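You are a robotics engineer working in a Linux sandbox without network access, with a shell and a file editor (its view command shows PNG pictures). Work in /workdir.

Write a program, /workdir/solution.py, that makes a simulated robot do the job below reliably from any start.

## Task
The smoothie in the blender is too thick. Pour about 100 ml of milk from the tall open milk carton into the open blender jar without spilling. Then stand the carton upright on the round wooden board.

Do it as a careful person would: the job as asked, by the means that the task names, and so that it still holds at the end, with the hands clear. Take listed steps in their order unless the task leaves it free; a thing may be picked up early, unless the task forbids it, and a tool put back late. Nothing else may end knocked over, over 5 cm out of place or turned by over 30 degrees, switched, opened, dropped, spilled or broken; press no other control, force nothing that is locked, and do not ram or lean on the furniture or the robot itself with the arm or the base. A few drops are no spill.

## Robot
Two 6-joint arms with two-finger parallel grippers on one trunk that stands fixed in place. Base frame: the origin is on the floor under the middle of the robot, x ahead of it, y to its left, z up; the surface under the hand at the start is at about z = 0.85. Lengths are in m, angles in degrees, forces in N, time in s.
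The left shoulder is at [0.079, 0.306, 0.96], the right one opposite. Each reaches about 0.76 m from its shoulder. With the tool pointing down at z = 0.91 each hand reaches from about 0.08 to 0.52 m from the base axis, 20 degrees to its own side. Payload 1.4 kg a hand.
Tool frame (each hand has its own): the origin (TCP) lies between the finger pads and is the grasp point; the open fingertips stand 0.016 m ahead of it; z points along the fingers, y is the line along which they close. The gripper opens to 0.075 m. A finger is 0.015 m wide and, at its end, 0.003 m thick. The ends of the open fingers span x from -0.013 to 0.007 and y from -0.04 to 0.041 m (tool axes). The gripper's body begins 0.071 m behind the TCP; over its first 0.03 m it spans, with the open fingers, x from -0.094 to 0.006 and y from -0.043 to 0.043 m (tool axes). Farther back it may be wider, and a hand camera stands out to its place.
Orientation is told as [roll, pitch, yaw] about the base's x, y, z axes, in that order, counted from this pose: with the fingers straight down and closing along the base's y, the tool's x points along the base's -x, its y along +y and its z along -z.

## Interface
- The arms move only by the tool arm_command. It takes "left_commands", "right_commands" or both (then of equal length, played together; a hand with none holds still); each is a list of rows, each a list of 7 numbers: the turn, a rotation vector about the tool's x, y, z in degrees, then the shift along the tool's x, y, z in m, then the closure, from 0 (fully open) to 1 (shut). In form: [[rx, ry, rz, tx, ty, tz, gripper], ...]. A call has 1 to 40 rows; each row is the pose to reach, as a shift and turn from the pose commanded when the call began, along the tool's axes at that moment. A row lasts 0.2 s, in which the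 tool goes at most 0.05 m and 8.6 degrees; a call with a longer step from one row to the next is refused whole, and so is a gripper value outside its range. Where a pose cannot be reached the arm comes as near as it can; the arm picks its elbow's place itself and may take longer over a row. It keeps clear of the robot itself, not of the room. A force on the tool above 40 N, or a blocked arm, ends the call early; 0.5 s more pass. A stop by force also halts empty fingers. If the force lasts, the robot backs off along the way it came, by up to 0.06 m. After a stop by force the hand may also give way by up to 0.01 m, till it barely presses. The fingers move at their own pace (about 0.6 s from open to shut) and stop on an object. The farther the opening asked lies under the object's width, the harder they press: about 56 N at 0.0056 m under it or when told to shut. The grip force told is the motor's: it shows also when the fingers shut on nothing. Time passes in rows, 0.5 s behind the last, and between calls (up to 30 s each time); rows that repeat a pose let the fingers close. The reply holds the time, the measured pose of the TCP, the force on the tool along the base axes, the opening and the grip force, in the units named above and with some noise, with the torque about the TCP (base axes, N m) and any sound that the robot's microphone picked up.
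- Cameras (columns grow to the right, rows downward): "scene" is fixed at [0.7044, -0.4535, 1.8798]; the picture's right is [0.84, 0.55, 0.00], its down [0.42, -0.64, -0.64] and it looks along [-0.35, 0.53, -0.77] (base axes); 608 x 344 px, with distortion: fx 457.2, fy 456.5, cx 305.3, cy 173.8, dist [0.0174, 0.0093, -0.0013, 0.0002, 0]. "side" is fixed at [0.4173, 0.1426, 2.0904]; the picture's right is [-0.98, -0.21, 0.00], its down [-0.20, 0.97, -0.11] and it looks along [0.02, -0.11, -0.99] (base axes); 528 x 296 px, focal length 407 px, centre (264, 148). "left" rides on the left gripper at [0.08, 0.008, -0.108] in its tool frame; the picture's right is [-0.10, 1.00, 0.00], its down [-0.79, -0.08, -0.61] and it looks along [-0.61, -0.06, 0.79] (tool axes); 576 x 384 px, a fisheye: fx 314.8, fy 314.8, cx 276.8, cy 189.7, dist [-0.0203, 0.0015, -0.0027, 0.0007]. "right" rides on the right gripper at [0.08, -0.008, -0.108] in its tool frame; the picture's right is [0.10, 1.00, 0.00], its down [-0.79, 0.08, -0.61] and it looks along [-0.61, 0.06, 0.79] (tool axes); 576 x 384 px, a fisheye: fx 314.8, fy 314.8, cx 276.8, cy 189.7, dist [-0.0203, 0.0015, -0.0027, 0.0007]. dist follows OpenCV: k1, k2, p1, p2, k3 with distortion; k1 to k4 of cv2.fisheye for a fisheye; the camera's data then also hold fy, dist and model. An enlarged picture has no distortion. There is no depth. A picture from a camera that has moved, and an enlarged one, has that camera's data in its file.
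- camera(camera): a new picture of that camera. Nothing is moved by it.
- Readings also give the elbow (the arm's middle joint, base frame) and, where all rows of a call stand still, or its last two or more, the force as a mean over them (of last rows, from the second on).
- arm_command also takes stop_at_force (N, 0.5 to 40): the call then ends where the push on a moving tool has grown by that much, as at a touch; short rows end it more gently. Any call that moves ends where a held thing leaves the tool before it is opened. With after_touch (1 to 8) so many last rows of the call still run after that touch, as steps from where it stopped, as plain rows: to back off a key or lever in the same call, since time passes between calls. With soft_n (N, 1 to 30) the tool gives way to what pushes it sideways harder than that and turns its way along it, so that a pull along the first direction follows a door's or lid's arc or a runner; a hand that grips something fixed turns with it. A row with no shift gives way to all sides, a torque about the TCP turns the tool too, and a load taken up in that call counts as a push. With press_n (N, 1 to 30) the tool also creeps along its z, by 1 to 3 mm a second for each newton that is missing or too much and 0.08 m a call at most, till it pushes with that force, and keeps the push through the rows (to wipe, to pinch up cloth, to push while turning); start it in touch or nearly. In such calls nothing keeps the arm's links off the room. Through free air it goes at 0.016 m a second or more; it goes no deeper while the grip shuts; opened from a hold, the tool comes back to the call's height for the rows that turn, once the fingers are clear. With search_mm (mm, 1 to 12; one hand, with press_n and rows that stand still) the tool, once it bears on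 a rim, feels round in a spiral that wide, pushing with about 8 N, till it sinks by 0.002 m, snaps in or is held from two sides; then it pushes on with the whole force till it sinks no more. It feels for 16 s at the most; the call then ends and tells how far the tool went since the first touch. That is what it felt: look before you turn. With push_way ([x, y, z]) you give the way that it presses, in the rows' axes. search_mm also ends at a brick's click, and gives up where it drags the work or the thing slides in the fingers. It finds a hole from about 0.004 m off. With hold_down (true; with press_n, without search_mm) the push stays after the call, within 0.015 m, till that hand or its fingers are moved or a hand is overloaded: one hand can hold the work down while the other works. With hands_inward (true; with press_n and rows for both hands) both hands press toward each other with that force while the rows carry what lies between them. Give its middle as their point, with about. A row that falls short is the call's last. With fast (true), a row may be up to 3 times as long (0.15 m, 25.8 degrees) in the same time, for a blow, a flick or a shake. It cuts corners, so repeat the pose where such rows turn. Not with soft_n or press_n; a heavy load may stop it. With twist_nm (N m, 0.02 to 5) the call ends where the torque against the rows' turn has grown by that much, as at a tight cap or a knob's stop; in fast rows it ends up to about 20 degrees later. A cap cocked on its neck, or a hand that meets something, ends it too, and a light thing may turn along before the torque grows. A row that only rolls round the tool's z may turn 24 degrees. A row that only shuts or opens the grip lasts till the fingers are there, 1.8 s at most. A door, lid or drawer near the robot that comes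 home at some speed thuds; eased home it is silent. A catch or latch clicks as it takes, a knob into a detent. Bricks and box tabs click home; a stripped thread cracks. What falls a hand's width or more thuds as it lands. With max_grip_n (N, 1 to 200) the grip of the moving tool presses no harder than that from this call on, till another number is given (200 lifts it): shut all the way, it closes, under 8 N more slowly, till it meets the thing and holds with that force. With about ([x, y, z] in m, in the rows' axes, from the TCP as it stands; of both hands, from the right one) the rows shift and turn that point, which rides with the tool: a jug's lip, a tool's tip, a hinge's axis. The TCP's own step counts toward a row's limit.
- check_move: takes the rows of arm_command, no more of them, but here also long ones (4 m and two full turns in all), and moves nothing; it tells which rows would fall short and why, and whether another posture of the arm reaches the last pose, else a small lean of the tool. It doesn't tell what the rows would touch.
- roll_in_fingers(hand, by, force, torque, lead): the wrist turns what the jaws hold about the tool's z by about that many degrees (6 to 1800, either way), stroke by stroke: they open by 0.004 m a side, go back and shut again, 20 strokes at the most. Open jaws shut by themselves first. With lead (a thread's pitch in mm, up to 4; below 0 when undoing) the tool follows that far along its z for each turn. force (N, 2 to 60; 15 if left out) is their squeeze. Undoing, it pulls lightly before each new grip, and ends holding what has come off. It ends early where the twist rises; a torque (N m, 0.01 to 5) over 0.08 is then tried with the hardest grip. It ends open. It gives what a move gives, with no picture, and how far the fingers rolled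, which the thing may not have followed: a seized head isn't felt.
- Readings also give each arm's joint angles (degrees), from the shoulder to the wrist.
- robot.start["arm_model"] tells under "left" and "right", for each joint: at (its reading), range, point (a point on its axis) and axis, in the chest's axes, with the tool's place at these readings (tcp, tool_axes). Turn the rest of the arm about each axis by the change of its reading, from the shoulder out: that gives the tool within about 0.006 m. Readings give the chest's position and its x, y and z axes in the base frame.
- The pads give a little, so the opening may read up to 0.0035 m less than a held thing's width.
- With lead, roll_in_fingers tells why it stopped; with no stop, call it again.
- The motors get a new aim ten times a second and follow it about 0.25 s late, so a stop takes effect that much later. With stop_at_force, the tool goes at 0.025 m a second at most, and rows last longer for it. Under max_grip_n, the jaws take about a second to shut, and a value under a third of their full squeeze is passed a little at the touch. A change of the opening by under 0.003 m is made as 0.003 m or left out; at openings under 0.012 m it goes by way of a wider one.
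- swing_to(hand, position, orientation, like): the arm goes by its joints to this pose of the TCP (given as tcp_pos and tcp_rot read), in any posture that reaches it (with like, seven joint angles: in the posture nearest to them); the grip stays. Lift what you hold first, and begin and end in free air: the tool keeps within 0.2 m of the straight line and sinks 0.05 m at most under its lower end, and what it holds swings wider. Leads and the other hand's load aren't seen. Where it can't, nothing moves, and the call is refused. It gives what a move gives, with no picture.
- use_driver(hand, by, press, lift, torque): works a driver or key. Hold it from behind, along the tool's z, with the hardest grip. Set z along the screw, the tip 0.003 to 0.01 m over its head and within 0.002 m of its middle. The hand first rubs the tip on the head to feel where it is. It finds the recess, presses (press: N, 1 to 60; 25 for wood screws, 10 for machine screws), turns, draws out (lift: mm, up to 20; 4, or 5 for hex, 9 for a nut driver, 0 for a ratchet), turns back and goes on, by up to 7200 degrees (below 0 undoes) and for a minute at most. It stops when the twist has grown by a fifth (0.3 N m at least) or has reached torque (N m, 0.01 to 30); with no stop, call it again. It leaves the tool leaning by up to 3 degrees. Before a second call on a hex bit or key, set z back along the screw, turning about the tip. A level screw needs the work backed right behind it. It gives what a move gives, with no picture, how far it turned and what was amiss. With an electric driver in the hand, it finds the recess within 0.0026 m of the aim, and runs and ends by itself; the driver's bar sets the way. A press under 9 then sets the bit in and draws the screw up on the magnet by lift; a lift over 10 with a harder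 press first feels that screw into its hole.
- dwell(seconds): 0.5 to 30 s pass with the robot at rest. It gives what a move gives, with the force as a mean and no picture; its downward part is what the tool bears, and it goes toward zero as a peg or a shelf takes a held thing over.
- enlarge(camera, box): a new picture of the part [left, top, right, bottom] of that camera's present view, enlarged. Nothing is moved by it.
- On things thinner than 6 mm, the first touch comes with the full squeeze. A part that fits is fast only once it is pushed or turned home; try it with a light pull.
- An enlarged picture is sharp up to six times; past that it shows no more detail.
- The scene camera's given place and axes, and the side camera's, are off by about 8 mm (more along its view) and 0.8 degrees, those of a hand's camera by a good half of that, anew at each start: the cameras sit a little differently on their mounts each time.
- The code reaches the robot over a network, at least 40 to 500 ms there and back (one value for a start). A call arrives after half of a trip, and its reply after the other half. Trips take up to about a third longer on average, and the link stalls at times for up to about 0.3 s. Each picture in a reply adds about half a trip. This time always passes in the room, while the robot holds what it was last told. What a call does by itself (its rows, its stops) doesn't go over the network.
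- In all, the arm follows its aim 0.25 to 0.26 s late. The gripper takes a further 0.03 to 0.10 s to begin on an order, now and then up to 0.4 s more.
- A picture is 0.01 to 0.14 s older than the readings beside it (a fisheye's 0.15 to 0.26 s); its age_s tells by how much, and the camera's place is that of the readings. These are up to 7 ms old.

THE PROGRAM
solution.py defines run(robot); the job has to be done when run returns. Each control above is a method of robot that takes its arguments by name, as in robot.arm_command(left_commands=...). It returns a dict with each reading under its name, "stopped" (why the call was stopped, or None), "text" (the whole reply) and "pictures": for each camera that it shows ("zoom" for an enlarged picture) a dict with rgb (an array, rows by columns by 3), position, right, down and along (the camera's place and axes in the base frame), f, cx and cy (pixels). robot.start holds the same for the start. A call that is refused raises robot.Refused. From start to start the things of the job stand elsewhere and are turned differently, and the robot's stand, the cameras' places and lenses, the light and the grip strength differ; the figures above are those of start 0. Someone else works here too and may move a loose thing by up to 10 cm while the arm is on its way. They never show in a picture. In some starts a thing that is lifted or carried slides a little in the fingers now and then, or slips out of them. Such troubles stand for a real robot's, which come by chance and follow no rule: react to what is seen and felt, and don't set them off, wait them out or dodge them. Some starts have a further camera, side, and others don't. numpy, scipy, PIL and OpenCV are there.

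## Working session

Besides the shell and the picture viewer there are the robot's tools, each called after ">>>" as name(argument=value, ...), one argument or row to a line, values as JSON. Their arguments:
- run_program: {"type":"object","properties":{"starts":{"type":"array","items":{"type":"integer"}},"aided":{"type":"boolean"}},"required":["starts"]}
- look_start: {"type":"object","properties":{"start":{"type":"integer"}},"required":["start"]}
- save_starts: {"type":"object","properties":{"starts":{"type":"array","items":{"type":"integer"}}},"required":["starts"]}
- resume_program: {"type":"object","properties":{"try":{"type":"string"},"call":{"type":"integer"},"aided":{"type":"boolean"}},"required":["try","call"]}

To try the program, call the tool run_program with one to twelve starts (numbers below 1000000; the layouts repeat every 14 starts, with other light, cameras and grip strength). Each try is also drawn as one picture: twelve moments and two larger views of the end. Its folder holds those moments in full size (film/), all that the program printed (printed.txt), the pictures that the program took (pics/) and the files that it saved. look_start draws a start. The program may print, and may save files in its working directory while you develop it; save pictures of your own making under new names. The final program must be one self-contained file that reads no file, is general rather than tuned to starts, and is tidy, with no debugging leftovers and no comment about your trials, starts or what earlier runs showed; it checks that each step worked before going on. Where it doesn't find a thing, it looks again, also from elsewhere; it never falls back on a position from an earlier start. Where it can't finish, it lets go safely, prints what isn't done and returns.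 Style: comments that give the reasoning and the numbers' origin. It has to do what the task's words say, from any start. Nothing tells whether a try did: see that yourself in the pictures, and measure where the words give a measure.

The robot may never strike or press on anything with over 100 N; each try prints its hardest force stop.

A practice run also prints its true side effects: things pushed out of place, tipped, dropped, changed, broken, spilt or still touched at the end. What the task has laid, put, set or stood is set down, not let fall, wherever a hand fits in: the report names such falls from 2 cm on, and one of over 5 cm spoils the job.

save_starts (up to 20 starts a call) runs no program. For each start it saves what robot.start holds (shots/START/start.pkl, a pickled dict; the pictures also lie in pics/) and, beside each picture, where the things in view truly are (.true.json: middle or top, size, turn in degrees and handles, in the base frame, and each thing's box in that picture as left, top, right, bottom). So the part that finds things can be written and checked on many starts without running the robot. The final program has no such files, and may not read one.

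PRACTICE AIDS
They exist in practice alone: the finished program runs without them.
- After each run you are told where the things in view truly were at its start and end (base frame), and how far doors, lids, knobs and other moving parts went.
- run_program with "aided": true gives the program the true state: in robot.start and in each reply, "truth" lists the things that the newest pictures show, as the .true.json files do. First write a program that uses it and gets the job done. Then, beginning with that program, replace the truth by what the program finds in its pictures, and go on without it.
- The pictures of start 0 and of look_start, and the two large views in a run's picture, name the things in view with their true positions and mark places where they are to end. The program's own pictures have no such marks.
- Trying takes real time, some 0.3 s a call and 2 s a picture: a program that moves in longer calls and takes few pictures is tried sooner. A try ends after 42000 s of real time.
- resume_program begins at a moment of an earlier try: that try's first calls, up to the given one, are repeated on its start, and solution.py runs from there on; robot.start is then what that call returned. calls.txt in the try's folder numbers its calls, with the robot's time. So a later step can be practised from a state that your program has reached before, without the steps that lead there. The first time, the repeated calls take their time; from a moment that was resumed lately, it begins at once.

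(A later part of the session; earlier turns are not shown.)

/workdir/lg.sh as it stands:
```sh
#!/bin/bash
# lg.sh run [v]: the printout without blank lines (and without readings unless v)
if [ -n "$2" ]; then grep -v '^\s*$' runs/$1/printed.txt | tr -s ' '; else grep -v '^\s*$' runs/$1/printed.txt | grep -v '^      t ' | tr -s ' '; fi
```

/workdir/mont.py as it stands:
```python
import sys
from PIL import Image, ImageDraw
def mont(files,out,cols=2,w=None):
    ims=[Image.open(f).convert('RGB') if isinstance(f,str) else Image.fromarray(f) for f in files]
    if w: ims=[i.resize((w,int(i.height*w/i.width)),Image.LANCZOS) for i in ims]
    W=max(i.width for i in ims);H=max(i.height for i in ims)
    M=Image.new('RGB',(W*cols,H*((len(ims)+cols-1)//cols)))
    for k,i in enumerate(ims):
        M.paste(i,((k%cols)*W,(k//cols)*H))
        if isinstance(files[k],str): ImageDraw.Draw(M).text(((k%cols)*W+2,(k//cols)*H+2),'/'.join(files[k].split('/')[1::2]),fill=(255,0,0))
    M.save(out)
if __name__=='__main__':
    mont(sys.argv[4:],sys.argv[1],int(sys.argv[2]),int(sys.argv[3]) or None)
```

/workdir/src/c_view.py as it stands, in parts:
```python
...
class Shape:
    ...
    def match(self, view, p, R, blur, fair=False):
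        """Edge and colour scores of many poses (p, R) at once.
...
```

```bash
cd /workdir && grep -h -m1 'Trouble' runs/012_start10/printed.txt; cat > slip.py <<'E'
import re,sys,numpy as np
for run in sys.argv[1:]:
    print('\n==',run);last=None;out=[]
    for l in open(f'runs/{run}/printed.txt'):
        m=re.match(r'\s+t (\S+) right \[(.*?)\] q .* F \[(.*?)\] w (\S+).*TRUE (\[.*?\]) (\d+)',l)
        if l.startswith('Trouble'):out.append('!!')
        if l.startswith('> ') and l.split()[1] in('pick_up','pour','set_down','place_on_board','line_up'):out.append('\n'*(l.split()[1]=='pick_up')+l.split()[1])
        if m and 0.005<float(m[4])<0.072:
            p=np.array(m[2].split(),float);c=eval(m[5]);dz=round((c[2]-p[2])*1e3)
            if last is None or abs(dz-last)>2 or out[-1] in('\npick_up','pour'):out.append('[%s h%d dz%d t%s]'%(m[1],round((c[2]-.966)*1e3),dz,m[6]));last=dz
    print(' '.join(out))
E
python3 slip.py 012_start{3,7,8,9,10}; for s in 9 10; do ./lg.sh 012_start$s v | grep -A16 -m1 check_hold | grep -E '^ t|held'| sed 's/ right//; s/q \[[^]]*\]//' | cut -c1-110; done
```

```text
Trouble: the right arm stopped: stopped in row 9 (right hand): the held thing left the tool; the commanded pose is now the measured one.

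== 012_start3

pick_up [36.8 h0 dz20 t0] pour [48.5 h134 dz19 t1] [64.0 h213 dz12 t44] line_up [66.2 h231 dz7 t59] line_up [72.6 h169 dz15 t2] [76.5 h112 dz18 t1] place_on_board [88.9 h93 dz15 t3] set_down

== 012_start7

pick_up [41.2 h1 dz1 t0] [44.9 h23 dz-2 t1] pour [54.5 h109 dz-4 t2] line_up [74.5 h208 dz-7 t45] line_up [89.1 h128 dz-4 t1] place_on_board [100.4 h82 dz-8 t3] [104.5 h87 dz-13 t1] set_down [119.7 h31 dz-9 t0]

== 012_start8

pick_up [34.4 h1 dz6 t0] [37.2 h24 dz1 t0] pour [45.2 h107 dz-5 t2] [60.4 h233 dz-10 t44] line_up [64.0 h235 dz-13 t60] line_up [69.0 h168 dz-8 t3] place_on_board [83.1 h69 dz-11 t1] set_down

== 012_start9

pick_up [37.2 h1 dz3 t0] [40.7 h19 dz0 t1] [45.6 h1 dz-130 t0] !! 
pick_up [83.0 h1 dz4 t0] [86.9 h1 dz-48 t0] [88.7 h1 dz-51 t1] pour [97.3 h43 dz-57 t1] !! set_down [125.3 h1 dz-54 t1] 
pick_up [154.0 h1 dz-2 t0] [158.5 h1 dz-83 t1] [163.4 h2 dz-87 t4] pour [167.2 h2 dz-85 t3] !! 
pick_up [209.6 h0 dz-3 t0] [213.6 h17 dz-8 t2] [217.8 h68 dz-14 t2] pour [222.1 h99 dz-14 t1] line_up line_up !! [248.5 h175 dz-17 t2] [252.5 h102 dz-14 t3] set_down [273.5 h1 dz-17 t2] [277.2 h1 dz-14 t1] 
pick_up [307.2 h1 dz-4 t0] [311.3 h15 dz-10 t4] [314.8 h64 dz-16 t3] pour [318.9 h96 dz-15 t1] line_up [339.9 h238 dz-11 t60] line_up [345.5 h163 dz-26 t1] [349.4 h94 dz-23 t2] place_on_board [360.5 h59 dz-39 t1] [362.5 h47 dz-46 t2] set_down [370.9 h32 dz-43 t2]

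== 012_start10

pick_up [32.1 h0 dz4 t0] [35.5 h14 dz0 t1] pour [43.7 h111 dz-1 t1] [47.2 h-82 dz-267 t90] !! set_down !! 
pick_up !! 
pick_up !! 
pick_up !! 
pick_up !! 
pick_up !!
= held [-2.788 -0.209 -0.806] [ 0.04 0.699 -0.149]
 t 40.7 [ 0.452 -0.163 0.985]  F [ 0.1 1.2 -10.5] w 0.0663 TRUE [0.456, -0.161, 0.985] 1
 t 42.6 [ 0.455 -0.163 1.017]  F [ 0.4 0.1 -10.2] w 0.0663 TRUE [0.459, -0.16, 1.017] 1
 t 45.6 [ 0.46 -0.159 1.097]  F [2. 0.3 0.2] w 0.0307 stopped in row 5 (right hand): the held thing left the t
 t 47.3 [ 0.46 -0.159 1.097]  F [-0.6 -0.4 -0.6] w 0.0 TRUE [0.465, -0.157, 0.966] 0
Trouble: the arm stopped: stopped in row 5 (right hand): the held thing left the tool; the commanded pose is n
 t 48.5 left [0.218 0.391 1.151]  F [ 0.6 -1.4 0. ] w 0.0749 TRUE [0.465, -0.157, 0.966] 0
 t 51.0 [ 0.461 -0.159 1.098]  F [-1.2 0.6 -1.5] w 0.0746 TRUE [0.465, -0.157, 0.966] 0
 t 54.2 [ 0.429 -0.213 1.103]  F [2.4 0.8 0.8] w 0.0746 TRUE [0.465, -0.157, 0.966] 0
 t 57.3 [ 0.428 -0.211 1.178]  F [-4.7 0. -4.4] w 0.0746 TRUE [0.465, -0.157, 0.966] 0
= held [-1.558 -0.963 -0.507] [-0.188 0.823 -0.362]
 t 35.5 [ 0.491 -0.081 0.98 ]  F [-0.5 0.9 -6.4] w 0.0661 TRUE [0.495, -0.084, 0.98] 1
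 t 37.3 [ 0.494 -0.08 1.011]  F [ -0.7 0.2 -11.1] w 0.0661 TRUE [0.497, -0.082, 1.012] 1
 t 38.8 [ 0.493 -0.082 1.036]  F [ -1.3 -1.5 -12.9] w 0.0661 TRUE [0.496, -0.084, 1.036] 1
 t 40.5 [ 0.494 -0.082 1.065]  F [ 1.5 0.7 -9.6] w 0.0661 TRUE [0.498, -0.083, 1.065] 1
= held [-1.23 -1.11 -0.777] [-0.317 2.383 -0.423]
 t 43.7 [ 0.418 -0.117 1.078]  F [ 3.4 2.9 -4.9] w 0.0661 TRUE [0.421, -0.116, 1.077] 1
```

```bash
cd /workdir && export OMP_NUM_THREADS=1; cat > sp.py <<'E'
import re,sys,numpy as np
J={0:(.637,.07),4:(.637,.02),6:(.637,.02),7:(.637,.07),8:(.687,-.08),9:(.687,-.08)}
for run in sys.argv[1:]:
    j=np.array(J.get(int(run.split('start')[1])%14,(.637,-.03)));az=np.arctan2(j[1]+.3,j[0]-.06)+np.radians(72);d=np.array([np.cos(az),np.sin(az)]);e=np.array([-d[1],d[0]])
    for l in open(f'runs/{run}/printed.txt'):
        m=re.match(r'\s+t (\S+) right .*TRUE (\[.*?\]) (\d+)',l)
        if m:c=np.array(eval(m[2]));t=np.radians(int(m[3]))
        if l.startswith('DRY') or l.startswith('> let_flow'):
            s=c[:2]+.1165*np.sin(t)*d-j
            print(run,'tilt %.0f back %.0f short %.0f up %.0f'%(np.degrees(t),-s@d*1e3,s@e*1e3,(c[2]+.1165*np.cos(t)-1.162)*1e3),l.strip()[:18])
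E
python3 sp.py 012_start{3,4,7,8,9}; python3 mont.py pics/m1.png 3 420 runs/012_start9/d053* runs/012_start9/d025* runs/012_start7/d017*
```

```text
012_start3 tilt 58 back 10 short 6 up 105 DRY keep 800.56401
012_start4 tilt 60 back 20 short -1 up 101 DRY keep 854.28486
012_start7 tilt 60 back 30 short 2 up 115 DRY keep 806.31502
012_start8 tilt 60 back 17 short 3 up 97 DRY keep 755.57871
012_start9 tilt 60 back 17 short 1 up 100 DRY keep 687.22344
```

View /workdir/pics/m1.png

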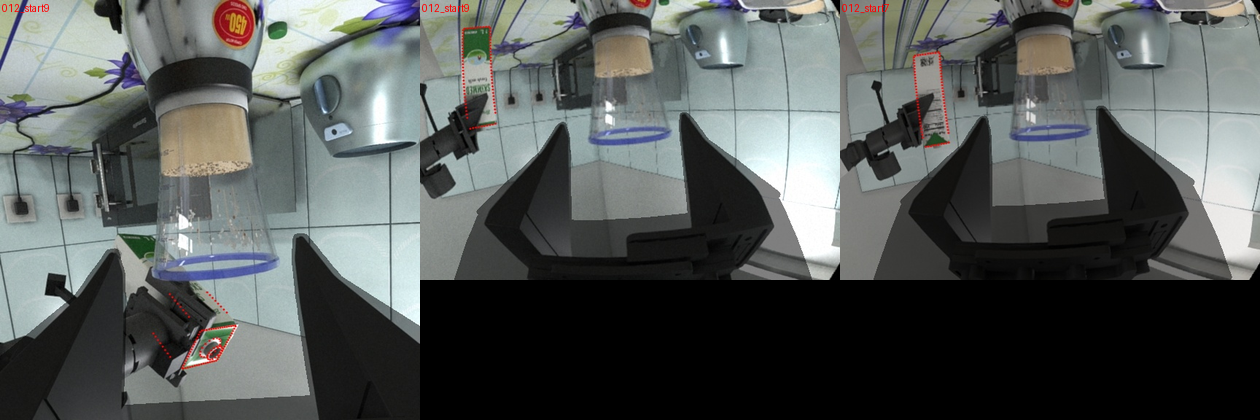

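```bash
cd /workdir && ls && wc -l src/*.py && cat src/a_head.py src/b_geom.py src/c_view.py
```

```text
arm0.py
cam.py
dbg.py
dev.py
dry.py
exp1.py
kin.py
kin0.py
lg.sh
mont.py
pics
pm.py
runs
shots
slip.py
solution.py
sp.py
src
start0
summ.py
t1.py
t10.py
t11.py
t12.py
t13.py
t14.py
t2.py
t3.py
t4.py
t5.py
t6.py
t7.py
t8.py
t9.py
    7 src/a_head.py
   55 src/b_geom.py
  201 src/c_view.py
  130 src/d_things.py
  206 src/e_arm.py
   88 src/f_gauge.py
  428 src/g_job.py
 1115 total
import time
from collections import namedtuple

import cv2
import numpy as np
from scipy.spatial.transform import Rotation

# ---------------------------------------------------------------- geometry

X, Y, Z = np.eye(3)


def rot(axis, degrees):
    return cv2.Rodrigues(unit(axis) * np.radians(degrees))[0]


def unit(v):
    v = np.asarray(v, float)
    return v / (np.linalg.norm(v, axis=-1, keepdims=True) + 1e-12)


def turn_of(R):
    """Rotation vector in degrees."""
    return Rotation.from_matrix(R).as_rotvec(degrees=True)


def bearing(v):
    return np.degrees(np.arctan2(v[1], v[0]))


def toward(degrees):
    """Level unit vector with that bearing."""
    return rot(Z, degrees) @ X


class Pose:
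    """A rigid transform; a @ b chains two, or maps the points b."""

    def __init__(self, p=(0, 0, 0), R=np.eye(3)):
        self.p, self.R = np.array(p, float), np.array(R, float)

    def __matmul__(self, other):
        if isinstance(other, Pose):
            return Pose(self @ other.p, self.R @ other.R)
        return np.asarray(other, float) @ self.R.T + self.p

    def inv(self):
        return Pose(-self.R.T @ self.p, self.R.T)

    def shifted(self, by):
        return Pose(self.p + by, self.R)

    def blend(self, other, t):
        turn = Rotation.from_rotvec(t * turn_of(other.R @ self.R.T), degrees=True)
        return Pose(self.p + t * (other.p - self.p), turn.as_matrix() @ self.R)

    def gap(self, other):
        """Distance and angle to another pose."""
        return (np.linalg.norm(other.p - self.p),
                np.linalg.norm(turn_of(other.R @ self.R.T)))


# ---------------------------------------------------------------- pictures

class View:
    """One picture with its camera, and the maps that shapes are matched against."""

    def __init__(self, picture):
        self.rgb = np.asarray(picture["rgb"]).astype(np.float32)
        self.size = np.array(self.rgb.shape[1::-1])
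        axes = np.array([picture["right"], picture["down"], picture["along"]], float).T
        self.pose = Pose(picture["position"], Rotation.from_matrix(axes).as_matrix())
        self.f = np.array([picture["f"], picture.get("fy", picture["f"])], np.float32)
        self.centre = np.array([picture["cx"], picture["cy"]], np.float32)
        self.fisheye = picture.get("model") == "fisheye"
        self.dist = np.array(picture.get("dist", np.zeros(5)), np.float32)
        self.clear = np.ones(self.rgb.shape[:2], np.float32)    # 0 where the gripper is
        self.maps = {}

    def pixels(self, points):
        return self.project(self.pose.inv() @ points)

    def project(self, d):
        """Pixels of points given in the camera's own axes."""
        x, y, z = d[..., 0], d[..., 1], d[..., 2]
        if self.fisheye:
            k1, k2, k3, k4 = self.dist
            r = np.sqrt(x * x + y * y) + 1e-9
            angle = np.arctan2(r, z)
            s = np.minimum(angle * angle, 2.5)
            gain = angle * (1 + s * (k1 + s * (k2 + s * (k3 + s * k4)))) / r
            x, y = x * gain, y * gain
        else:
            z = np.maximum(z, 1e-2)
            x, y = x / z, y / z
            if self.dist.any():
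                k1, k2, p1, p2, k3 = self.dist
                s = np.minimum(x * x + y * y, 2.5)
                gain = 1 + s * (k1 + s * (k2 + s * k3))
                x, y = (x * gain + 2 * p1 * x * y + p2 * (s + 2 * x * x),
                        y * gain + 2 * p2 * x * y + p1 * (s + 2 * y * y))
        return np.stack([x * self.f[0] + self.centre[0], y * self.f[1] + self.centre[1]], -1)

    def scale(self, point):
        """Pixels per metre at a point."""
        return self.f[0] / np.linalg.norm(point - self.pose.p)

    def edges(self, blur):
        """Edge strength times (cos, sin) of twice the gradient's angle.

        Against an outline's normal this gives +1 for an edge along the outline, -1
        across it and 0 in clutter. The strength saturates, so that a faint but
        unbroken outline beats a few stark lines of the tablecloth or the tiles."""
        key = ("edges", blur)
        if key not in self.maps:
            if blur:
                self.maps[key] = cv2.GaussianBlur(self.edges(0), (0, 0), blur)
            else:
                smooth = cv2.GaussianBlur(np.sqrt(self.rgb) * 16, (0, 0), 1.0)
                gx, gy = (cv2.Sobel(smooth, cv2.CV_32F, i, 1 - i) / 8 for i in (1, 0))
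                xx, yy, xy = (gx * gx).mean(2), (gy * gy).mean(2), (gx * gy).mean(2)
                strength = np.sqrt(xx + yy) + 1e-6
                gain = self.clear / (strength * (strength + 4.0))
                self.maps[key] = np.dstack([(xx - yy) * gain, 2 * xy * gain])
        return self.maps[key]

    def colour(self, name, blur=0):
        """How much each pixel has that colour, from 0 to 1."""
        key = (name, blur)
        if key not in self.maps:
            if blur:
                self.maps[key] = cv2.GaussianBlur(self.colour(name), (0, 0), blur)
            else:
                r, g, b = np.moveaxis(self.balanced(), 2, 0)
                self.maps[key] = (np.clip(COLOURS[name](r, g, b), 0, 1) * self.clear
                                  ).astype(np.float32)
        return self.maps[key]

    def balanced(self):
        """Log colours without the camera's cast; a kitchen is mostly white or grey."""
        if "log" not in self.maps:
            log = np.log(cv2.GaussianBlur(self.rgb, (0, 0), 0.7) + 12)
            flat = log[::4, ::4].reshape(-1, 3)
            tint = flat - flat.mean(1, keepdims=True)
            pale = np.ptp(tint, axis=1) <= max(0.3, np.median(np.ptp(tint, axis=1)))
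            self.maps["log"] = log - np.median(tint[pale], axis=0)
        return self.maps["log"]


# Ramps on differences of log colours, which shade and exposure leave alone. Each is
# 1 on the thing itself and 0 on the paler colours of the tablecloth and the tiles.
COLOURS = {
    "green": lambda r, g, b: np.minimum(g - r - 0.15, g - b - 0.05) / 0.2,
    "blue": lambda r, g, b: np.minimum(b - g - 0.10, g - r + 0.25) / 0.15,
    "wood": lambda r, g, b: np.minimum(r - g - 0.15, g - b - 0.15) / 0.15,
}


def sample(image, pixels):
    """Bilinear values at an array of pixels (rows by columns by 2); 0 outside."""
    return cv2.remap(image, np.ascontiguousarray(pixels, np.float32), None, cv2.INTER_LINEAR)


class Shape:
    """What a thing looks like: outline points and coloured points, in its own frame."""

    def __init__(self):
        self.points, self.tangents = np.zeros((2, 0, 3), np.float32)
        self.faces = np.zeros((2, 0, 3), np.float32)
        self.patches = []

    def line(self, a, b, count, faces=((0, 0, 0), (0, 0, 0))):
        """An edge, seen where one of the two faces that meet in it is (or always)."""
        a, b = np.array(a, float), np.array(b, float)
        steps = (np.arange(count)[:, None] + 0.5) / count
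        self.points = np.vstack([self.points, a + steps * (b - a)]).astype(np.float32)
        self.tangents = np.vstack([self.tangents, [unit(b - a)] * count]).astype(np.float32)
        more = np.repeat(np.array(faces, np.float32)[:, None], count, 1)
        self.faces = np.concatenate([self.faces, more], 1)

    def patch(self, colour, points, weights, normals=(0, 0, 0)):
        """Points that have a colour (weight above 0) or lack it (below 0)."""
        points = np.array(points, np.float32)
        self.patches.append((colour, points, np.broadcast_to(np.float32(weights), len(points)),
                             np.broadcast_to(np.float32(normals), points.shape)))

    def match(self, view, p, R, blur, fair=False):
        """Edge and colour scores of many poses (p, R) at once.

        With fair, what lies outside the picture or behind the gripper doesn't count."""
        R = (view.pose.R.T @ R).astype(np.float32)
        p = ((p - view.pose.p) @ view.pose.R).astype(np.float32)
        eye = -np.einsum("nji,nj->ni", R, p)

        def pixels(points):
            return view.project(points @ R.transpose(0, 2, 1) + p[:, None])

        def facing(points, normals):
            return eye @ normals.T >= (points * normals).sum(1)

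        seen = facing(self.points, self.faces[0]) | facing(self.points, self.faces[1])
        used = seen.any(0)
        at = pixels(self.points[used])
        along = pixels(self.points[used] + 1e-3 * self.tangents[used]) - at
        u, v = along[..., 0], along[..., 1]
        field = sample(view.edges(blur), at)
        agree = (field[..., 0] * (v * v - u * u) - 2 * field[..., 1] * u * v) / (u * u + v * v + 1e-9)
        # Foreshortened edges count by their length in the picture.
        weight = seen[:, used] * np.sqrt(u * u + v * v)
        if fair:
            weight = weight * (sample(view.clear, at) + 0.05)
        edge = (agree * weight).sum(1) / (weight.sum(1) + 1e-9)
        colour = np.zeros(len(p))
        for name, points, weights, normals in self.patches:
            seen = facing(points, normals)
            used = seen.any(0)
            if used.any():
                values = sample(view.colour(name, blur), pixels(points[used]))
                for sign in (1, -1):
                    w = seen[:, used] * np.maximum(sign * weights[used], 0)
                    colour += sign * (values * w).sum(1) / (w.sum(1) + 1e-9)
        return edge, colour


Fit = namedtuple("Fit", "pose edge colour")


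def fit(shape, view, guess, shift, turn, colour_weight=0.3, draws=4000):
    """The pose near guess that best explains the picture, by differential evolution.

    shift (m) and turn (degrees) tell how far off the guess may be along and about
    its own axes. The maps are sharpened as the population closes in."""
    rng = np.random.default_rng(0)
    spread = np.r_[np.broadcast_to(shift, 3), np.radians(np.broadcast_to(turn, 3))]

    def poses(x):
        x = x * spread
        return guess @ x[:, :3], guess.R @ Rotation.from_rotvec(x[:, 3:]).as_matrix()

    def merit(x, blur):
        edge, colour = shape.match(view, *poses(x), blur)
        # Blurring thins an edge out; the last term settles what the picture leaves open.
        return edge * (1 + blur / 2) + colour_weight * colour - 0.003 * (x * x).sum(1)

    reach = np.max(shift) * view.scale(guess.p)
    blurs = [b for b in (8, 4, 2) if b < reach / 5] + [1, 0]
    crowd = rng.normal(size=(draws, 6))
    for blur in blurs:
        score = merit(crowd, blur)
        keep = np.argsort(-score)[:120 if blur > 1 else 60]
        crowd, score, n = crowd[keep], score[keep], len(keep)
        for _ in range(12 if blur else 40):
            leaders = crowd[np.argsort(-score)[rng.integers(n // 5, size=n)]]
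            trial = crowd + 0.6 * (crowd[rng.permutation(n)] - crowd[rng.permutation(n)])
            trial += rng.uniform(0, 0.8, (n, 1)) * (leaders - crowd)
            new = merit(trial, blur)
            better = new > score
            crowd[better], score[better] = trial[better], new[better]
    p, R = poses(crowd[[np.argmax(score)]])
    edge, colour = shape.match(view, p, R, 0, fair=True)
    return Fit(Pose(p[0], R[0]), float(edge[0]), float(colour[0]))
```

```bash
cd /workdir && cat src/d_things.py src/e_arm.py
```

```text
# ---------------------------------------------------------------- the things

# Sizes in metres, measured on enlarged pictures. Each thing's frame has z up.
TABLE = 0.85
CARTON_HALF = 0.0325        # half the width of its square body
CARTON_TOP = 0.111          # from its middle (its frame) to its green top, and to its foot
SPOUT = np.array([0, 0, 0.122])     # the mouth, in the middle of the top
RIM_RADIUS = 0.070          # the jar's frame lies in the middle of its blue rim's top
RIM_HEIGHT = 0.312          # over the table, with the jar on its base
BOARD_RADIUS = 0.1235       # the board's frame lies in the middle of its top
BOARD_HEIGHT = 0.030


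def ring(radius, z, count, start=0.0, span=360.0):
    angles = np.radians(start + span * (np.arange(count) + 0.5) / count)
    return np.c_[radius * np.cos(angles), radius * np.sin(angles), np.full(count, z)]


def add_arc(shape, radius, z, count, start=0.0, span=360.0):
    for point in ring(radius, z, count, start, span):
        step = 1e-2 * np.cross(Z, point)
        shape.line(point - step, point + step, 1)


def finger_shape():
    """The open fingers' outline as the hand's own camera sees it, in the tool frame."""
    corners = np.array([[5.1, 53.6, -28.9], [5.1, 46.8, -13.3], [5.1, 41.5, 16.3],
                        [7.5, 37.5, 12.5], [-3.7, 37.5, 11.7], [-18.1, 37.5, -3.9],
                        [-36.8, 37.5, -33.1]]) / 1000
    shape = Shape()
    for side in (corners, corners * [1, -1, 1]):
        for a, b, count in zip(side, side[1:], (6, 12, 4, 8, 8, 12)):
            shape.line(a, b, count)
    return shape


def carton_shape():
    """A white square prism, green on top and along the top of each side."""
    w, h = CARTON_HALF, CARTON_TOP
    shape = Shape()
    spots = [(point, 1, Z) for point in ring(0.026, h, 12)]
    spots += [(point, -0.5, Z) for point in ring(0.0115, SPOUT[2] - 0.002, 6)]
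    for normal in (X, Y, -X, -Y):
        side = np.cross(Z, normal)
        a, b = w * (normal + side), w * (normal - side)
        # The upright edges stop 2 cm short of the top, where the carton is folded in.
        shape.line(a - h * Z, a + (h - 0.02) * Z, 28, (normal, side))
        shape.line(a + h * Z, b + h * Z, 10, (normal, Z))
        shape.line(a - h * Z, b - h * Z, 10, (normal, -Z))
        spots += [(w * normal + k * side + (h - 0.003) * Z, 1, normal) for k in (-0.015, 0, 0.015)]
        spots += [(w * normal + k * side + z * Z, -1, normal)
                  for k in (-0.028, 0.028) for z in (0, 0.06, 0.085)]
    shape.patch("green", *zip(*spots))
    return shape


def top_shape():
    """The carton's upper end alone: the spout, its flange and the bevelled green top."""
    w, h = 0.0305, CARTON_TOP
    shape = Shape()
    add_arc(shape, 0.011, SPOUT[2], 16)
    add_arc(shape, 0.0155, h + 0.002, 16)
    spots = [(point, -1) for point in ring(0.011, h + 0.003, 8)]
    for normal in (X, Y, -X, -Y):
        side = np.cross(Z, normal)
        shape.line(w * (normal + side) + h * Z, w * (normal - side) + h * Z, 16)
        corner = CARTON_HALF * (normal + side)
        shape.line(corner + 0.04 * Z, corner + (h - 0.02) * Z, 8, (normal, side))
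        spots += [(out * normal + k * side + h * Z, weight) for out, k, weight in (
            (0.021, 0, 1), (0.029, -0.024, 1), (0.029, 0.024, 1), (0.04, -0.03, -1), (0.04, 0.03, -1))]
    shape.patch("green", *zip(*spots))
    return shape


def jar_shape(eye):
    """The jar as seen from eye (in its frame): rim, glass walls and the black collar."""
    shape = Shape()
    front = bearing(eye)
    add_arc(shape, RIM_RADIUS, 0, 32)
    for radius, z in ((RIM_RADIUS, -0.0075), (0.047, -0.160), (0.054, -0.171), (0.055, -0.193)):
        add_arc(shape, radius, z, 14, front - 80, 160)
    for side in (toward(front + 85), toward(front - 85)):
        shape.line(0.055 * side - 0.173 * Z, 0.055 * side - 0.191 * Z, 4)
    band = ring(0.0685, -0.0035, 32)
    beside = [ring(RIM_RADIUS + 0.008, 0.02, 16), ring(0.06, -0.03, 16)]
    shape.patch("blue", np.vstack([band, *beside]), [1] * 32 + [-1] * 32)
    return shape


def board_shape(eye):
    """A wooden disc with a rounded edge, as seen from eye (in its frame)."""
    shape = Shape()
    front = bearing(eye)
    add_arc(shape, BOARD_RADIUS - 0.002, -0.002, 24, front + 90, 180)
    add_arc(shape, BOARD_RADIUS - 0.002, -0.018, 24, front - 90, 180)
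    inside = [ring(BOARD_RADIUS - 0.01, 0, 24), ring(0.06, 0, 8)]
    beside = [ring(BOARD_RADIUS + 0.012, 0.003, 12, front + 90, 180),
              ring(BOARD_RADIUS + 0.012, -0.025, 12, front - 90, 180)]
    shape.patch("wood", np.vstack(inside + beside), [1] * 32 + [-1] * 24)
    return shape


FINGERS, CARTON, TOP = finger_shape(), carton_shape(), top_shape()

Thing = namedtuple("Thing", "name shape height yaws least_edge least_colour")
THE_CARTON = Thing("carton", lambda eye: CARTON, TABLE + CARTON_TOP, (0, 30, 60), 0.15, 0.48)
THE_JAR = Thing("jar", jar_shape, TABLE + RIM_HEIGHT, (0,), 0.35, 0.38)
THE_BOARD = Thing("board", board_shape, TABLE + BOARD_HEIGHT, (0,), 0.28, 0.42)


def candidates(thing, view, count=3):
    """The likeliest places of a standing thing, out of all that the arms can reach."""
    grid = np.mgrid[0.26:0.85:0.008, -0.5:0.55:0.008].reshape(2, -1).T
    grid = np.c_[grid, np.full(len(grid), thing.height)]
    shape = thing.shape(view.pose.p - grid.mean(0))
    scores = []
    for yaw in thing.yaws:
        edge, colour = shape.match(view, grid, np.tile(rot(Z, yaw), (len(grid), 1, 1)), 1)
        scores.append(edge + colour)
    best, yaws = np.max(scores, 0), np.take(thing.yaws, np.argmax(scores, 0))
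    found = []
    for _ in range(count):
        i = np.argmax(best)
        best[np.linalg.norm(grid - grid[i], axis=1) < 0.04] = -np.inf
        guess = Pose(grid[i], rot(Z, yaws[i]))
        found.append(fit(thing.shape(view.pose.p - guess.p), view, guess, 0.008,
                         (0.7, 0.7, 20 if len(thing.yaws) > 1 else 0), 0.6, 1000))
    return sorted(found, key=lambda f: -(f.edge + f.colour))


# ---------------------------------------------------------------- the arms

class Trouble(Exception):
    """A step didn't work."""


TOOL_DOWN = np.diag([-1.0, 1, -1])                          # orientation [0, 0, 0]
TOOL_LEVEL = np.array([[0, 0, 1.0], [0, 1, 0], [-1, 0, 0]])   # fingers ahead, camera below
JOINT_LOW = np.array([-148, -88, 2, -88, 2, -118.0])
JOINT_HIGH = np.array([173, 118, 175, 88, 178, 118.0])
AIM_LOW = np.array([-147, -87, 19, -87, 3, -117.0])         # the elbow is straight at 14
JOINT_STIFFNESS = np.array([80, 80, 80, 10, 10, 10.0])     # N m/rad, from the sag under load
ROW_TIME = 0.2


def tool_axes(heading, pitch):
    """Fingers toward heading and pitched down, closing level."""
    return rot(Z, heading) @ rot(Y, pitch) @ TOOL_LEVEL


def eased(count):
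    """Fractions of a move that start and end gently."""
    t = np.arange(1, count + 1) / count
    return t * t * (3 - 2 * t)


class Arm:
    """One arm: kinematics, moves and its hand camera.

    read is the tool's pose by the motors; aim is the commanded one, from which
    the rows of a call count. The soft joints keep the two apart."""

    def __init__(self, robot, hand):
        self.robot, self.hand = robot, hand
        self.sign = 1 if hand == "right" else -1
        self.base = np.array([0.06, -0.3 * self.sign, 0.96])
        self.take(robot.start)
        self.aim = self.goal = self.read
        self.closure, self.load, self.trim = 0.0, 0.0, np.zeros(6)
        self.told_mount, self.true_mount = self.calibrate(robot.start["pictures"][hand])

    def take(self, reply):
        def value(name):
            return reply[f"{self.hand}_{name}"]
        turn = Rotation.from_euler("xyz", value("tcp_rot"), degrees=True).as_matrix()
        self.read = Pose(value("tcp_pos"), turn @ TOOL_DOWN)
        self.q = np.delete(value("joint angles"), 2)
        self.width = value("grip_width")
        self.force = np.array(value("contact_force"))
        self.time = reply["time_s"]

    def chain(self, q):
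        """The tool's pose and each joint's (point, axis). Lengths are from arm_model."""
        s = self.sign
        pose, hinges = Pose(self.base), []
        for axis, angle, link in (
                (s * Z, q[0], (0.02, 0, 0)), (Y, q[1], (0, 0, 0.264)),
                (Y, q[2] - 90, (0.245, 0, 0.06)), (Y, q[3], (0.074, 0, 0)),
                (-s * Z, q[4] - 90, (0, 0, 0)), (s * X, q[5], (0.1664, 0, -0.044))):
            hinges.append((pose.p, pose.R @ axis))
            pose = pose @ Pose(R=rot(axis, angle)) @ Pose(link)
        return pose @ Pose(R=TOOL_LEVEL), hinges

    def sag(self, q):
        """Degrees that each joint yields to one kilogram between the fingers."""
        tool, hinges = self.chain(q)
        torques = [axis @ np.cross(tool.p - point, -9.81 * Z) for point, axis in hinges]
        return np.degrees(torques / JOINT_STIFFNESS)

    def joints(self, pose):
        """The six joint angles for a pose with the elbow up, or None if out of reach."""
        wrist = pose @ (-0.044, 0, -0.1664) - self.base
        heading = bearing(wrist)
        pitch, yaw, roll = Rotation.from_matrix(
            rot(Z, -heading) @ pose.R @ TOOL_LEVEL.T).as_euler("YZX")
        out = np.hypot(*wrist[:2]) - 0.02 - 0.074 * np.cos(pitch)
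        up = wrist[2] + 0.074 * np.sin(pitch)
        upper, fore = 0.264, np.hypot(0.245, 0.06)
        cosine = (out ** 2 + up ** 2 - upper ** 2 - fore ** 2) / (2 * upper * fore)
        if abs(cosine) > 0.998:
            return None
        bend = np.arccos(cosine)
        shoulder = np.arctan2(out, up) - np.arctan2(fore * np.sin(bend), upper + fore * cosine)
        elbow = bend + np.arctan2(0.06, 0.245)
        rest = [shoulder, elbow, pitch - shoulder - elbow + np.pi / 2,
                np.pi / 2 - self.sign * yaw, self.sign * roll]
        return np.r_[self.sign * heading, np.degrees(rest)]

    def room(self, pose):
        """Degrees left to the nearest joint's end; below 0 the pose can't be taken."""
        q = self.joints(pose)
        return -90.0 if q is None else min((q - JOINT_LOW).min(), (JOINT_HIGH - q).min())

    def rows(self, aims):
        steps = [self.aim.inv() @ pose for pose in aims]
        return {f"{self.hand}_commands":
                [[*turn_of(s.R).tolist(), *s.p.tolist(), float(self.closure)] for s in steps]}

    def play(self, aims, **options):
        """Command these poses, one a row."""
        for first in range(0, len(aims), 40):
            part = aims[first:first + 40]
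            reply = self.robot.arm_command(**self.rows(part), **options)
            self.take(reply)
            short = [reply[key] for key in reply if key.startswith(f"{self.hand} hand")]
            if reply["stopped"] or short:
                self.settle(self.load)
                raise Trouble(f"the {self.hand} arm stopped: {reply['stopped'] or short[0]}")
            self.aim = part[-1]

    def settle(self, load):
        """After a move has failed, work the aim out anew from where the arm comes to rest."""
        self.take(self.robot.dwell(seconds=1))
        self.load = load if self.closure and self.width > 0.01 else 0.0
        self.goal, self.trim = self.read, np.zeros(6)
        self.aim = self.chain(self.q - self.load * self.sag(self.q))[0]

    def bearing_load(self):
        return self.closure > 0 and self.width > 0.01 and self.weigh() > 0.15

    def free(self, pose):
        """Whether the hand can go there without meeting the robot itself."""
        return (self.room(pose) > 0
                and "every row is in reach" in self.robot.check_move(**self.rows([pose])))

    def follow(self, path, speed, spin, rest=1, load=None, trim=None):
        """Lead the reading along path(t), t from 0 to 1, within speed (m/s) and spin (deg/s).

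        The aim is set off against the sag, which passes over to that of a new load
        (kg) and trim (degrees a joint) on the way."""
        load = self.load if load is None else load
        trim = self.trim if trim is None else trim

        def aim(t):
            q = self.joints(path(t))
            if q is None:
                raise Trouble(f"the {self.hand} arm can't reach {path(t).p.round(2)}")
            q += self.trim + t * (trim - self.trim) - (self.load + t * (load - self.load)) * self.sag(q)
            return self.chain(np.clip(q, AIM_LOW, JOINT_HIGH - 1))[0]

        marks = [self.aim] + [aim(t) for t in np.linspace(0, 1, 13)[1:]]
        gaps = np.array([a.gap(b) for a, b in zip(marks, marks[1:])])
        seconds = 1.5 * 12 * (gaps / (speed, spin)).max()   # an eased move peaks at 1.5 times its mean
        aims = [aim(t) for t in eased(int(seconds / ROW_TIME) + 1)]
        self.play(aims + aims[-1:] * rest)
        self.goal, self.load, self.trim = path(1), load, trim

    def move(self, goal, speed=0.15, spin=30, **options):
        """Straight to goal."""
        start = self.goal
        self.follow(lambda t: start.blend(goal, t), speed, spin, **options)

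    def swing(self, goal, speed=0.2):
        """To goal by the joints, which stays within reach all the way."""
        a, b = self.joints(self.goal), self.joints(goal)
        if a is None or self.room(goal) < 0:
            raise Trouble(f"the {self.hand} arm can't reach {goal.p.round(2)}")
        self.follow(lambda t: self.chain(a + t * (b - a))[0], speed, 36, trim=np.zeros(6))

    def new_trim(self):
        """The trim that makes up for most of what the joints' friction holds back now."""
        return np.clip(self.trim + 0.8 * (self.joints(self.goal) - self.q), -4, 4)

    def steer(self, goal, speed):
        self.move(goal, speed, trim=self.new_trim())

    def weigh(self):
        """Kilograms in the hand, by the sag; friction leaves it about 0.1 uncertain."""
        sag = self.sag(self.q)
        return sag @ (self.q - self.joints(self.aim)) / (sag @ sag)

    def grip(self, closure, **options):
        self.closure = closure
        self.play([self.aim] * 7, **options)

    def calibrate(self, picture):
        """How the camera sits on the hand: as told, and by the open fingers in its picture."""
        view = View(picture)
        found = fit(FINGERS, view, self.read, 0.004, 0.4)
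        tool = found.pose if found.edge > 0.4 else self.read
        return self.read.inv() @ view.pose, tool.inv() @ view.pose

    def look(self, box=None):
        """A picture from the hand camera, enlarged to box if one is given."""
        if box is None:
            view = View(self.robot.camera(camera=self.hand)["pictures"][self.hand])
        else:
            view = View(self.robot.enlarge(camera=self.hand, box=box)["pictures"]["zoom"])
        self.read = view.pose @ self.told_mount.inv()
        view.pose = self.read @ self.true_mount
        for outline in GRIPPER_OUTLINES:
            closed = np.vstack([outline, outline[:1]])
            points = np.vstack([np.linspace(a, b, 8) for a, b in zip(closed, closed[1:])])
            polygon = view.pixels(self.read @ points).round().astype(np.int32)
            cv2.fillPoly(view.clear, [polygon], 0)
            cv2.polylines(view.clear, [polygon], True, 0, int(view.f[0] / 45))
        return view


# What the fingers and the gripper's body hide from the hand camera, in the tool frame.
_FINGER = np.array([[5, 72, -55], [5, 47, -13], [5, 41.5, 16], [7.5, 37.5, 12.5], [-4, 37.5, 12],
                    [-18, 37.5, -4], [-60, 37.5, -70]]) / 1000
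GRIPPER_OUTLINES = [_FINGER, _FINGER * [1, -1, 1],
                    np.array([[5, 70, -58], [5, -70, -58], [5, -70, -105], [5, 70, -105]]) / 1000]
```

```bash
cd /workdir && cat src/f_gauge.py; cat dbg.py dry.py lg.sh
```

```text
# ---------------------------------------------------------------- measuring the milk

# The jar's printed scale: how far under the rim the marks for 250 to 1250 ml lie.
JAR_VOLUME = np.polynomial.Polynomial.fit([-0.123, -0.0895, -0.062, -0.038, -0.0175],
                                          [250, 500, 750, 1000, 1250], 2)
JAR_INSIDE = ([-0.16, -0.1065, -0.01], [0.043, 0.048, 0.065])      # heights and radii


def kept_at(tilt):
    """Millilitres that the carton can keep at a tilt: its volume below the spout's lip."""
    across, along = np.mgrid[-1:1:100j, -1:1:200j] * np.reshape([CARTON_HALF, CARTON_TOP], (2, 1, 1))
    sin, cos = np.sin(np.radians(tilt)), np.cos(np.radians(tilt))
    below = along * cos - across * sin < SPOUT[2] * cos - 0.01 * sin
    return 8e6 * CARTON_HALF ** 2 * CARTON_TOP * below.mean()


TILTS = np.arange(104, 39, -1.0)
KEPT = [kept_at(tilt) for tilt in TILTS]


def tilt_to_keep(millilitres):
    return float(np.interp(millilitres, KEPT, TILTS))


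def box_around(view, point, radius):
    centre, half = view.pixels(point), radius * view.scale(point)
    return np.clip([centre - half, centre + half], 0, view.size).astype(int).ravel().tolist()


def sight_jar(arm, guess, box=None, shift=0.025, turn=3):
    """The jar's pose in the frame of that arm's readings, by its hand camera."""
    view = arm.look(box)
    found = fit(jar_shape(view.pose.p - guess.p), view, guess, shift, (turn, turn, 0), draws=12000)
    if found.edge < THE_JAR.least_edge or found.colour < THE_JAR.least_colour:
        raise Trouble(f"the {arm.hand} camera doesn't see the jar where it was")
    return found.pose


class Gauge:
    """The free hand's camera, trained on the jar from the side opposite the carton."""

    def __init__(self, arm, place):
        # From 0.25 m the jar and the spout over it just fit between the fingers, and
        # the hand stays higher than the jug and the glasses.
        post = Pose(0.25 * toward(130) - 0.03 * Z, tool_axes(-50, 29))
        self.arm = arm
        arm.swing(place @ post)
        jar = sight_jar(arm, place)
        arm.swing(jar @ post)
        self.box = [130, 0, 430, 300]
        self.jar = sight_jar(arm, jar, self.box, 0.005, 1)
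        self.look()

    def look(self):
        self.view = self.arm.look(self.box)
        shape = jar_shape(self.view.pose.p - self.jar.p)
        if shape.match(self.view, self.jar.p[None], self.jar.R[None], 0)[1] < 0.3:
            raise Trouble("the jar has moved")

    def volume(self):
        """Millilitres in the jar in the last picture.

        The jar's near wall is unrolled into a strip. The smoothie's side is even, so
        the lowest row in which most columns change is the edge of its surface."""
        front = bearing(self.jar.inv() @ self.view.pose.p)
        heights = np.arange(-0.150, -0.03, 0.00025)
        wall = [ring(np.interp(z, *JAR_INSIDE), z, 100, front - 50, 100) for z in heights]
        strip = sample(np.sqrt(self.view.rgb) * 16, self.view.pixels(self.jar @ wall))
        strip = cv2.GaussianBlur(strip, (0, 0), 2, sigmaY=1.5)
        change = np.median(np.linalg.norm(np.gradient(strip, axis=0), axis=2), axis=1)
        edges = np.flatnonzero(change > 0.6 + 2.5 * np.median(change[:80]))
        if not len(edges):
            raise Trouble("the level in the jar can't be seen")
        return JAR_VOLUME(heights[edges[0]])

    def spout_miss(self, meant):
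        """How far the spout lies from where the pose meant (jar frame) would put it.

        Only the part across the line of sight is told; one camera can't judge the rest."""
        guess = self.jar @ meant
        found = fit(TOP, self.view, guess, 0.012, 2.5, colour_weight=0.5)
        if found.edge < 0.3 or found.colour < 0.25:
            raise Trouble("the spout isn't in sight by the jar")
        ray = unit(found.pose @ SPOUT - self.view.pose.p)
        to_guess = guess @ SPOUT - self.view.pose.p
        return self.jar.R.T @ (ray * (ray @ to_guess) - to_guess)




# ==== development hooks
import pickle,sys,traceback
np.set_printoptions(precision=3,suppress=True,linewidth=170)
REC=[];GA=[];NOW=[0];TRUE={}
_fit=fit
def fit(shape,view,guess,*a,**k):
    f=_fit(shape,view,guess,*a,**k)
    tag=sys._getframe(1).f_code.co_name
    if tag=='candidates':return f
    d=guess.inv()@f.pose
    print('FIT',len(REC),tag,'e%.2f c%.2f'%(f.edge,f.colour),(d.p*1e3).round(1),turn_of(d.R).round(1))
    im=view.rgb.astype(np.uint8).copy();im[view.clear==0]//=2
    eye=f.pose.inv()@view.pose.p
    seen=(((eye-shape.points)*shape.faces).sum(2)>=0).any(0)
    for u,v in view.pixels(f.pose@shape.points[seen]):
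        if abs(u)+abs(v)<1e4: cv2.circle(im,(int(u*16),int(v*16)),12,(255,0,0),-1,cv2.LINE_AA,4)
    cv2.imwrite('d%03d_%s.jpg'%(len(REC),tag),im[...,::-1]);REC.append(tag)
    return f
_cand=candidates
def candidates(thing,view,*a):
    r=_cand(thing,view,*a);print('CAND',thing.name,view.size,' | '.join('%s e%.2f c%.2f'%(f.pose.p[:2],f.edge,f.colour) for f in r));return r
_take=Arm.take
def take(self,r):
    _take(self,r);NOW[0]=r['time_s']
    for t in r.get('truth') or []:TRUE[t['name']]=t
    if hasattr(self,'aim'):
        c=TRUE.get('milk carton');j=self.joints(self.aim)
        print('      t',r['time_s'],self.hand,self.read.p,'q',self.q,'F',self.force,'w',self.width,r.get('stopped') or '',*[(k,r[k]) for k in r if 'sound' in k or 'hear' in k],*(('TRUE',c['centre'],c['tilt']) if c else ()))
Arm.take=take
def traced(cls,name):
    f=getattr(cls,name)
    def g(self,*a,**k):
        if cls is Job:print('>',name,*[round(x,1) for x in a if isinstance(x,(int,float))])
        r=f(self,*a,**k)
        if cls is not Job:print('=',name,np.round(r,4),'t',NOW[0])
        elif name=='pick_up':print('= wrist',self.wrist_error)
        elif name in('check_hold','check_slide'):print('= held',self.held.inv().p*1e3,turn_of(self.held.inv().R@tool_axes(0,GRASP_PITCH).T))
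        return r
    setattr(cls,name,g)
for n in 'pick_up check_hold pour tip line_up let_flow leave_jar place_on_board set_down let_go check_end check_slide cut_off recover'.split():traced(Job,n)
traced(Gauge,'volume');traced(Gauge,'spout_miss');traced(Arm,'weigh')
_gl=Gauge.look
def gl(self):
    try:_gl(self)
    finally:
        v=self.view;GA.append(dict(t=NOW[0],p=v.pose.p,R=v.pose.R,f=v.f,c=v.centre,png=cv2.imencode('.png',v.rgb.astype(np.uint8))[1],jp=self.jar.p,jR=self.jar.R))
Gauge.look=gl
_run=run
def run(robot):
    try:_run(robot)
    except Exception:print('CRASH',traceback.format_exc())
    pickle.dump(GA,open('rec.pkl','wb'))
    print('\n'*2500)
def dose(self,gauge,keep):self.poured=100;print('DRY keep',keep)
Job.dose=dose
#!/bin/bash
# lg.sh run [v]: the printout without blank lines (and without readings unless v)
if [ -n "$2" ]; then grep -v '^\s*$' runs/$1/printed.txt | tr -s ' '; else grep -v '^\s*$' runs/$1/printed.txt | grep -v '^      t ' | tr -s ' '; fi
```

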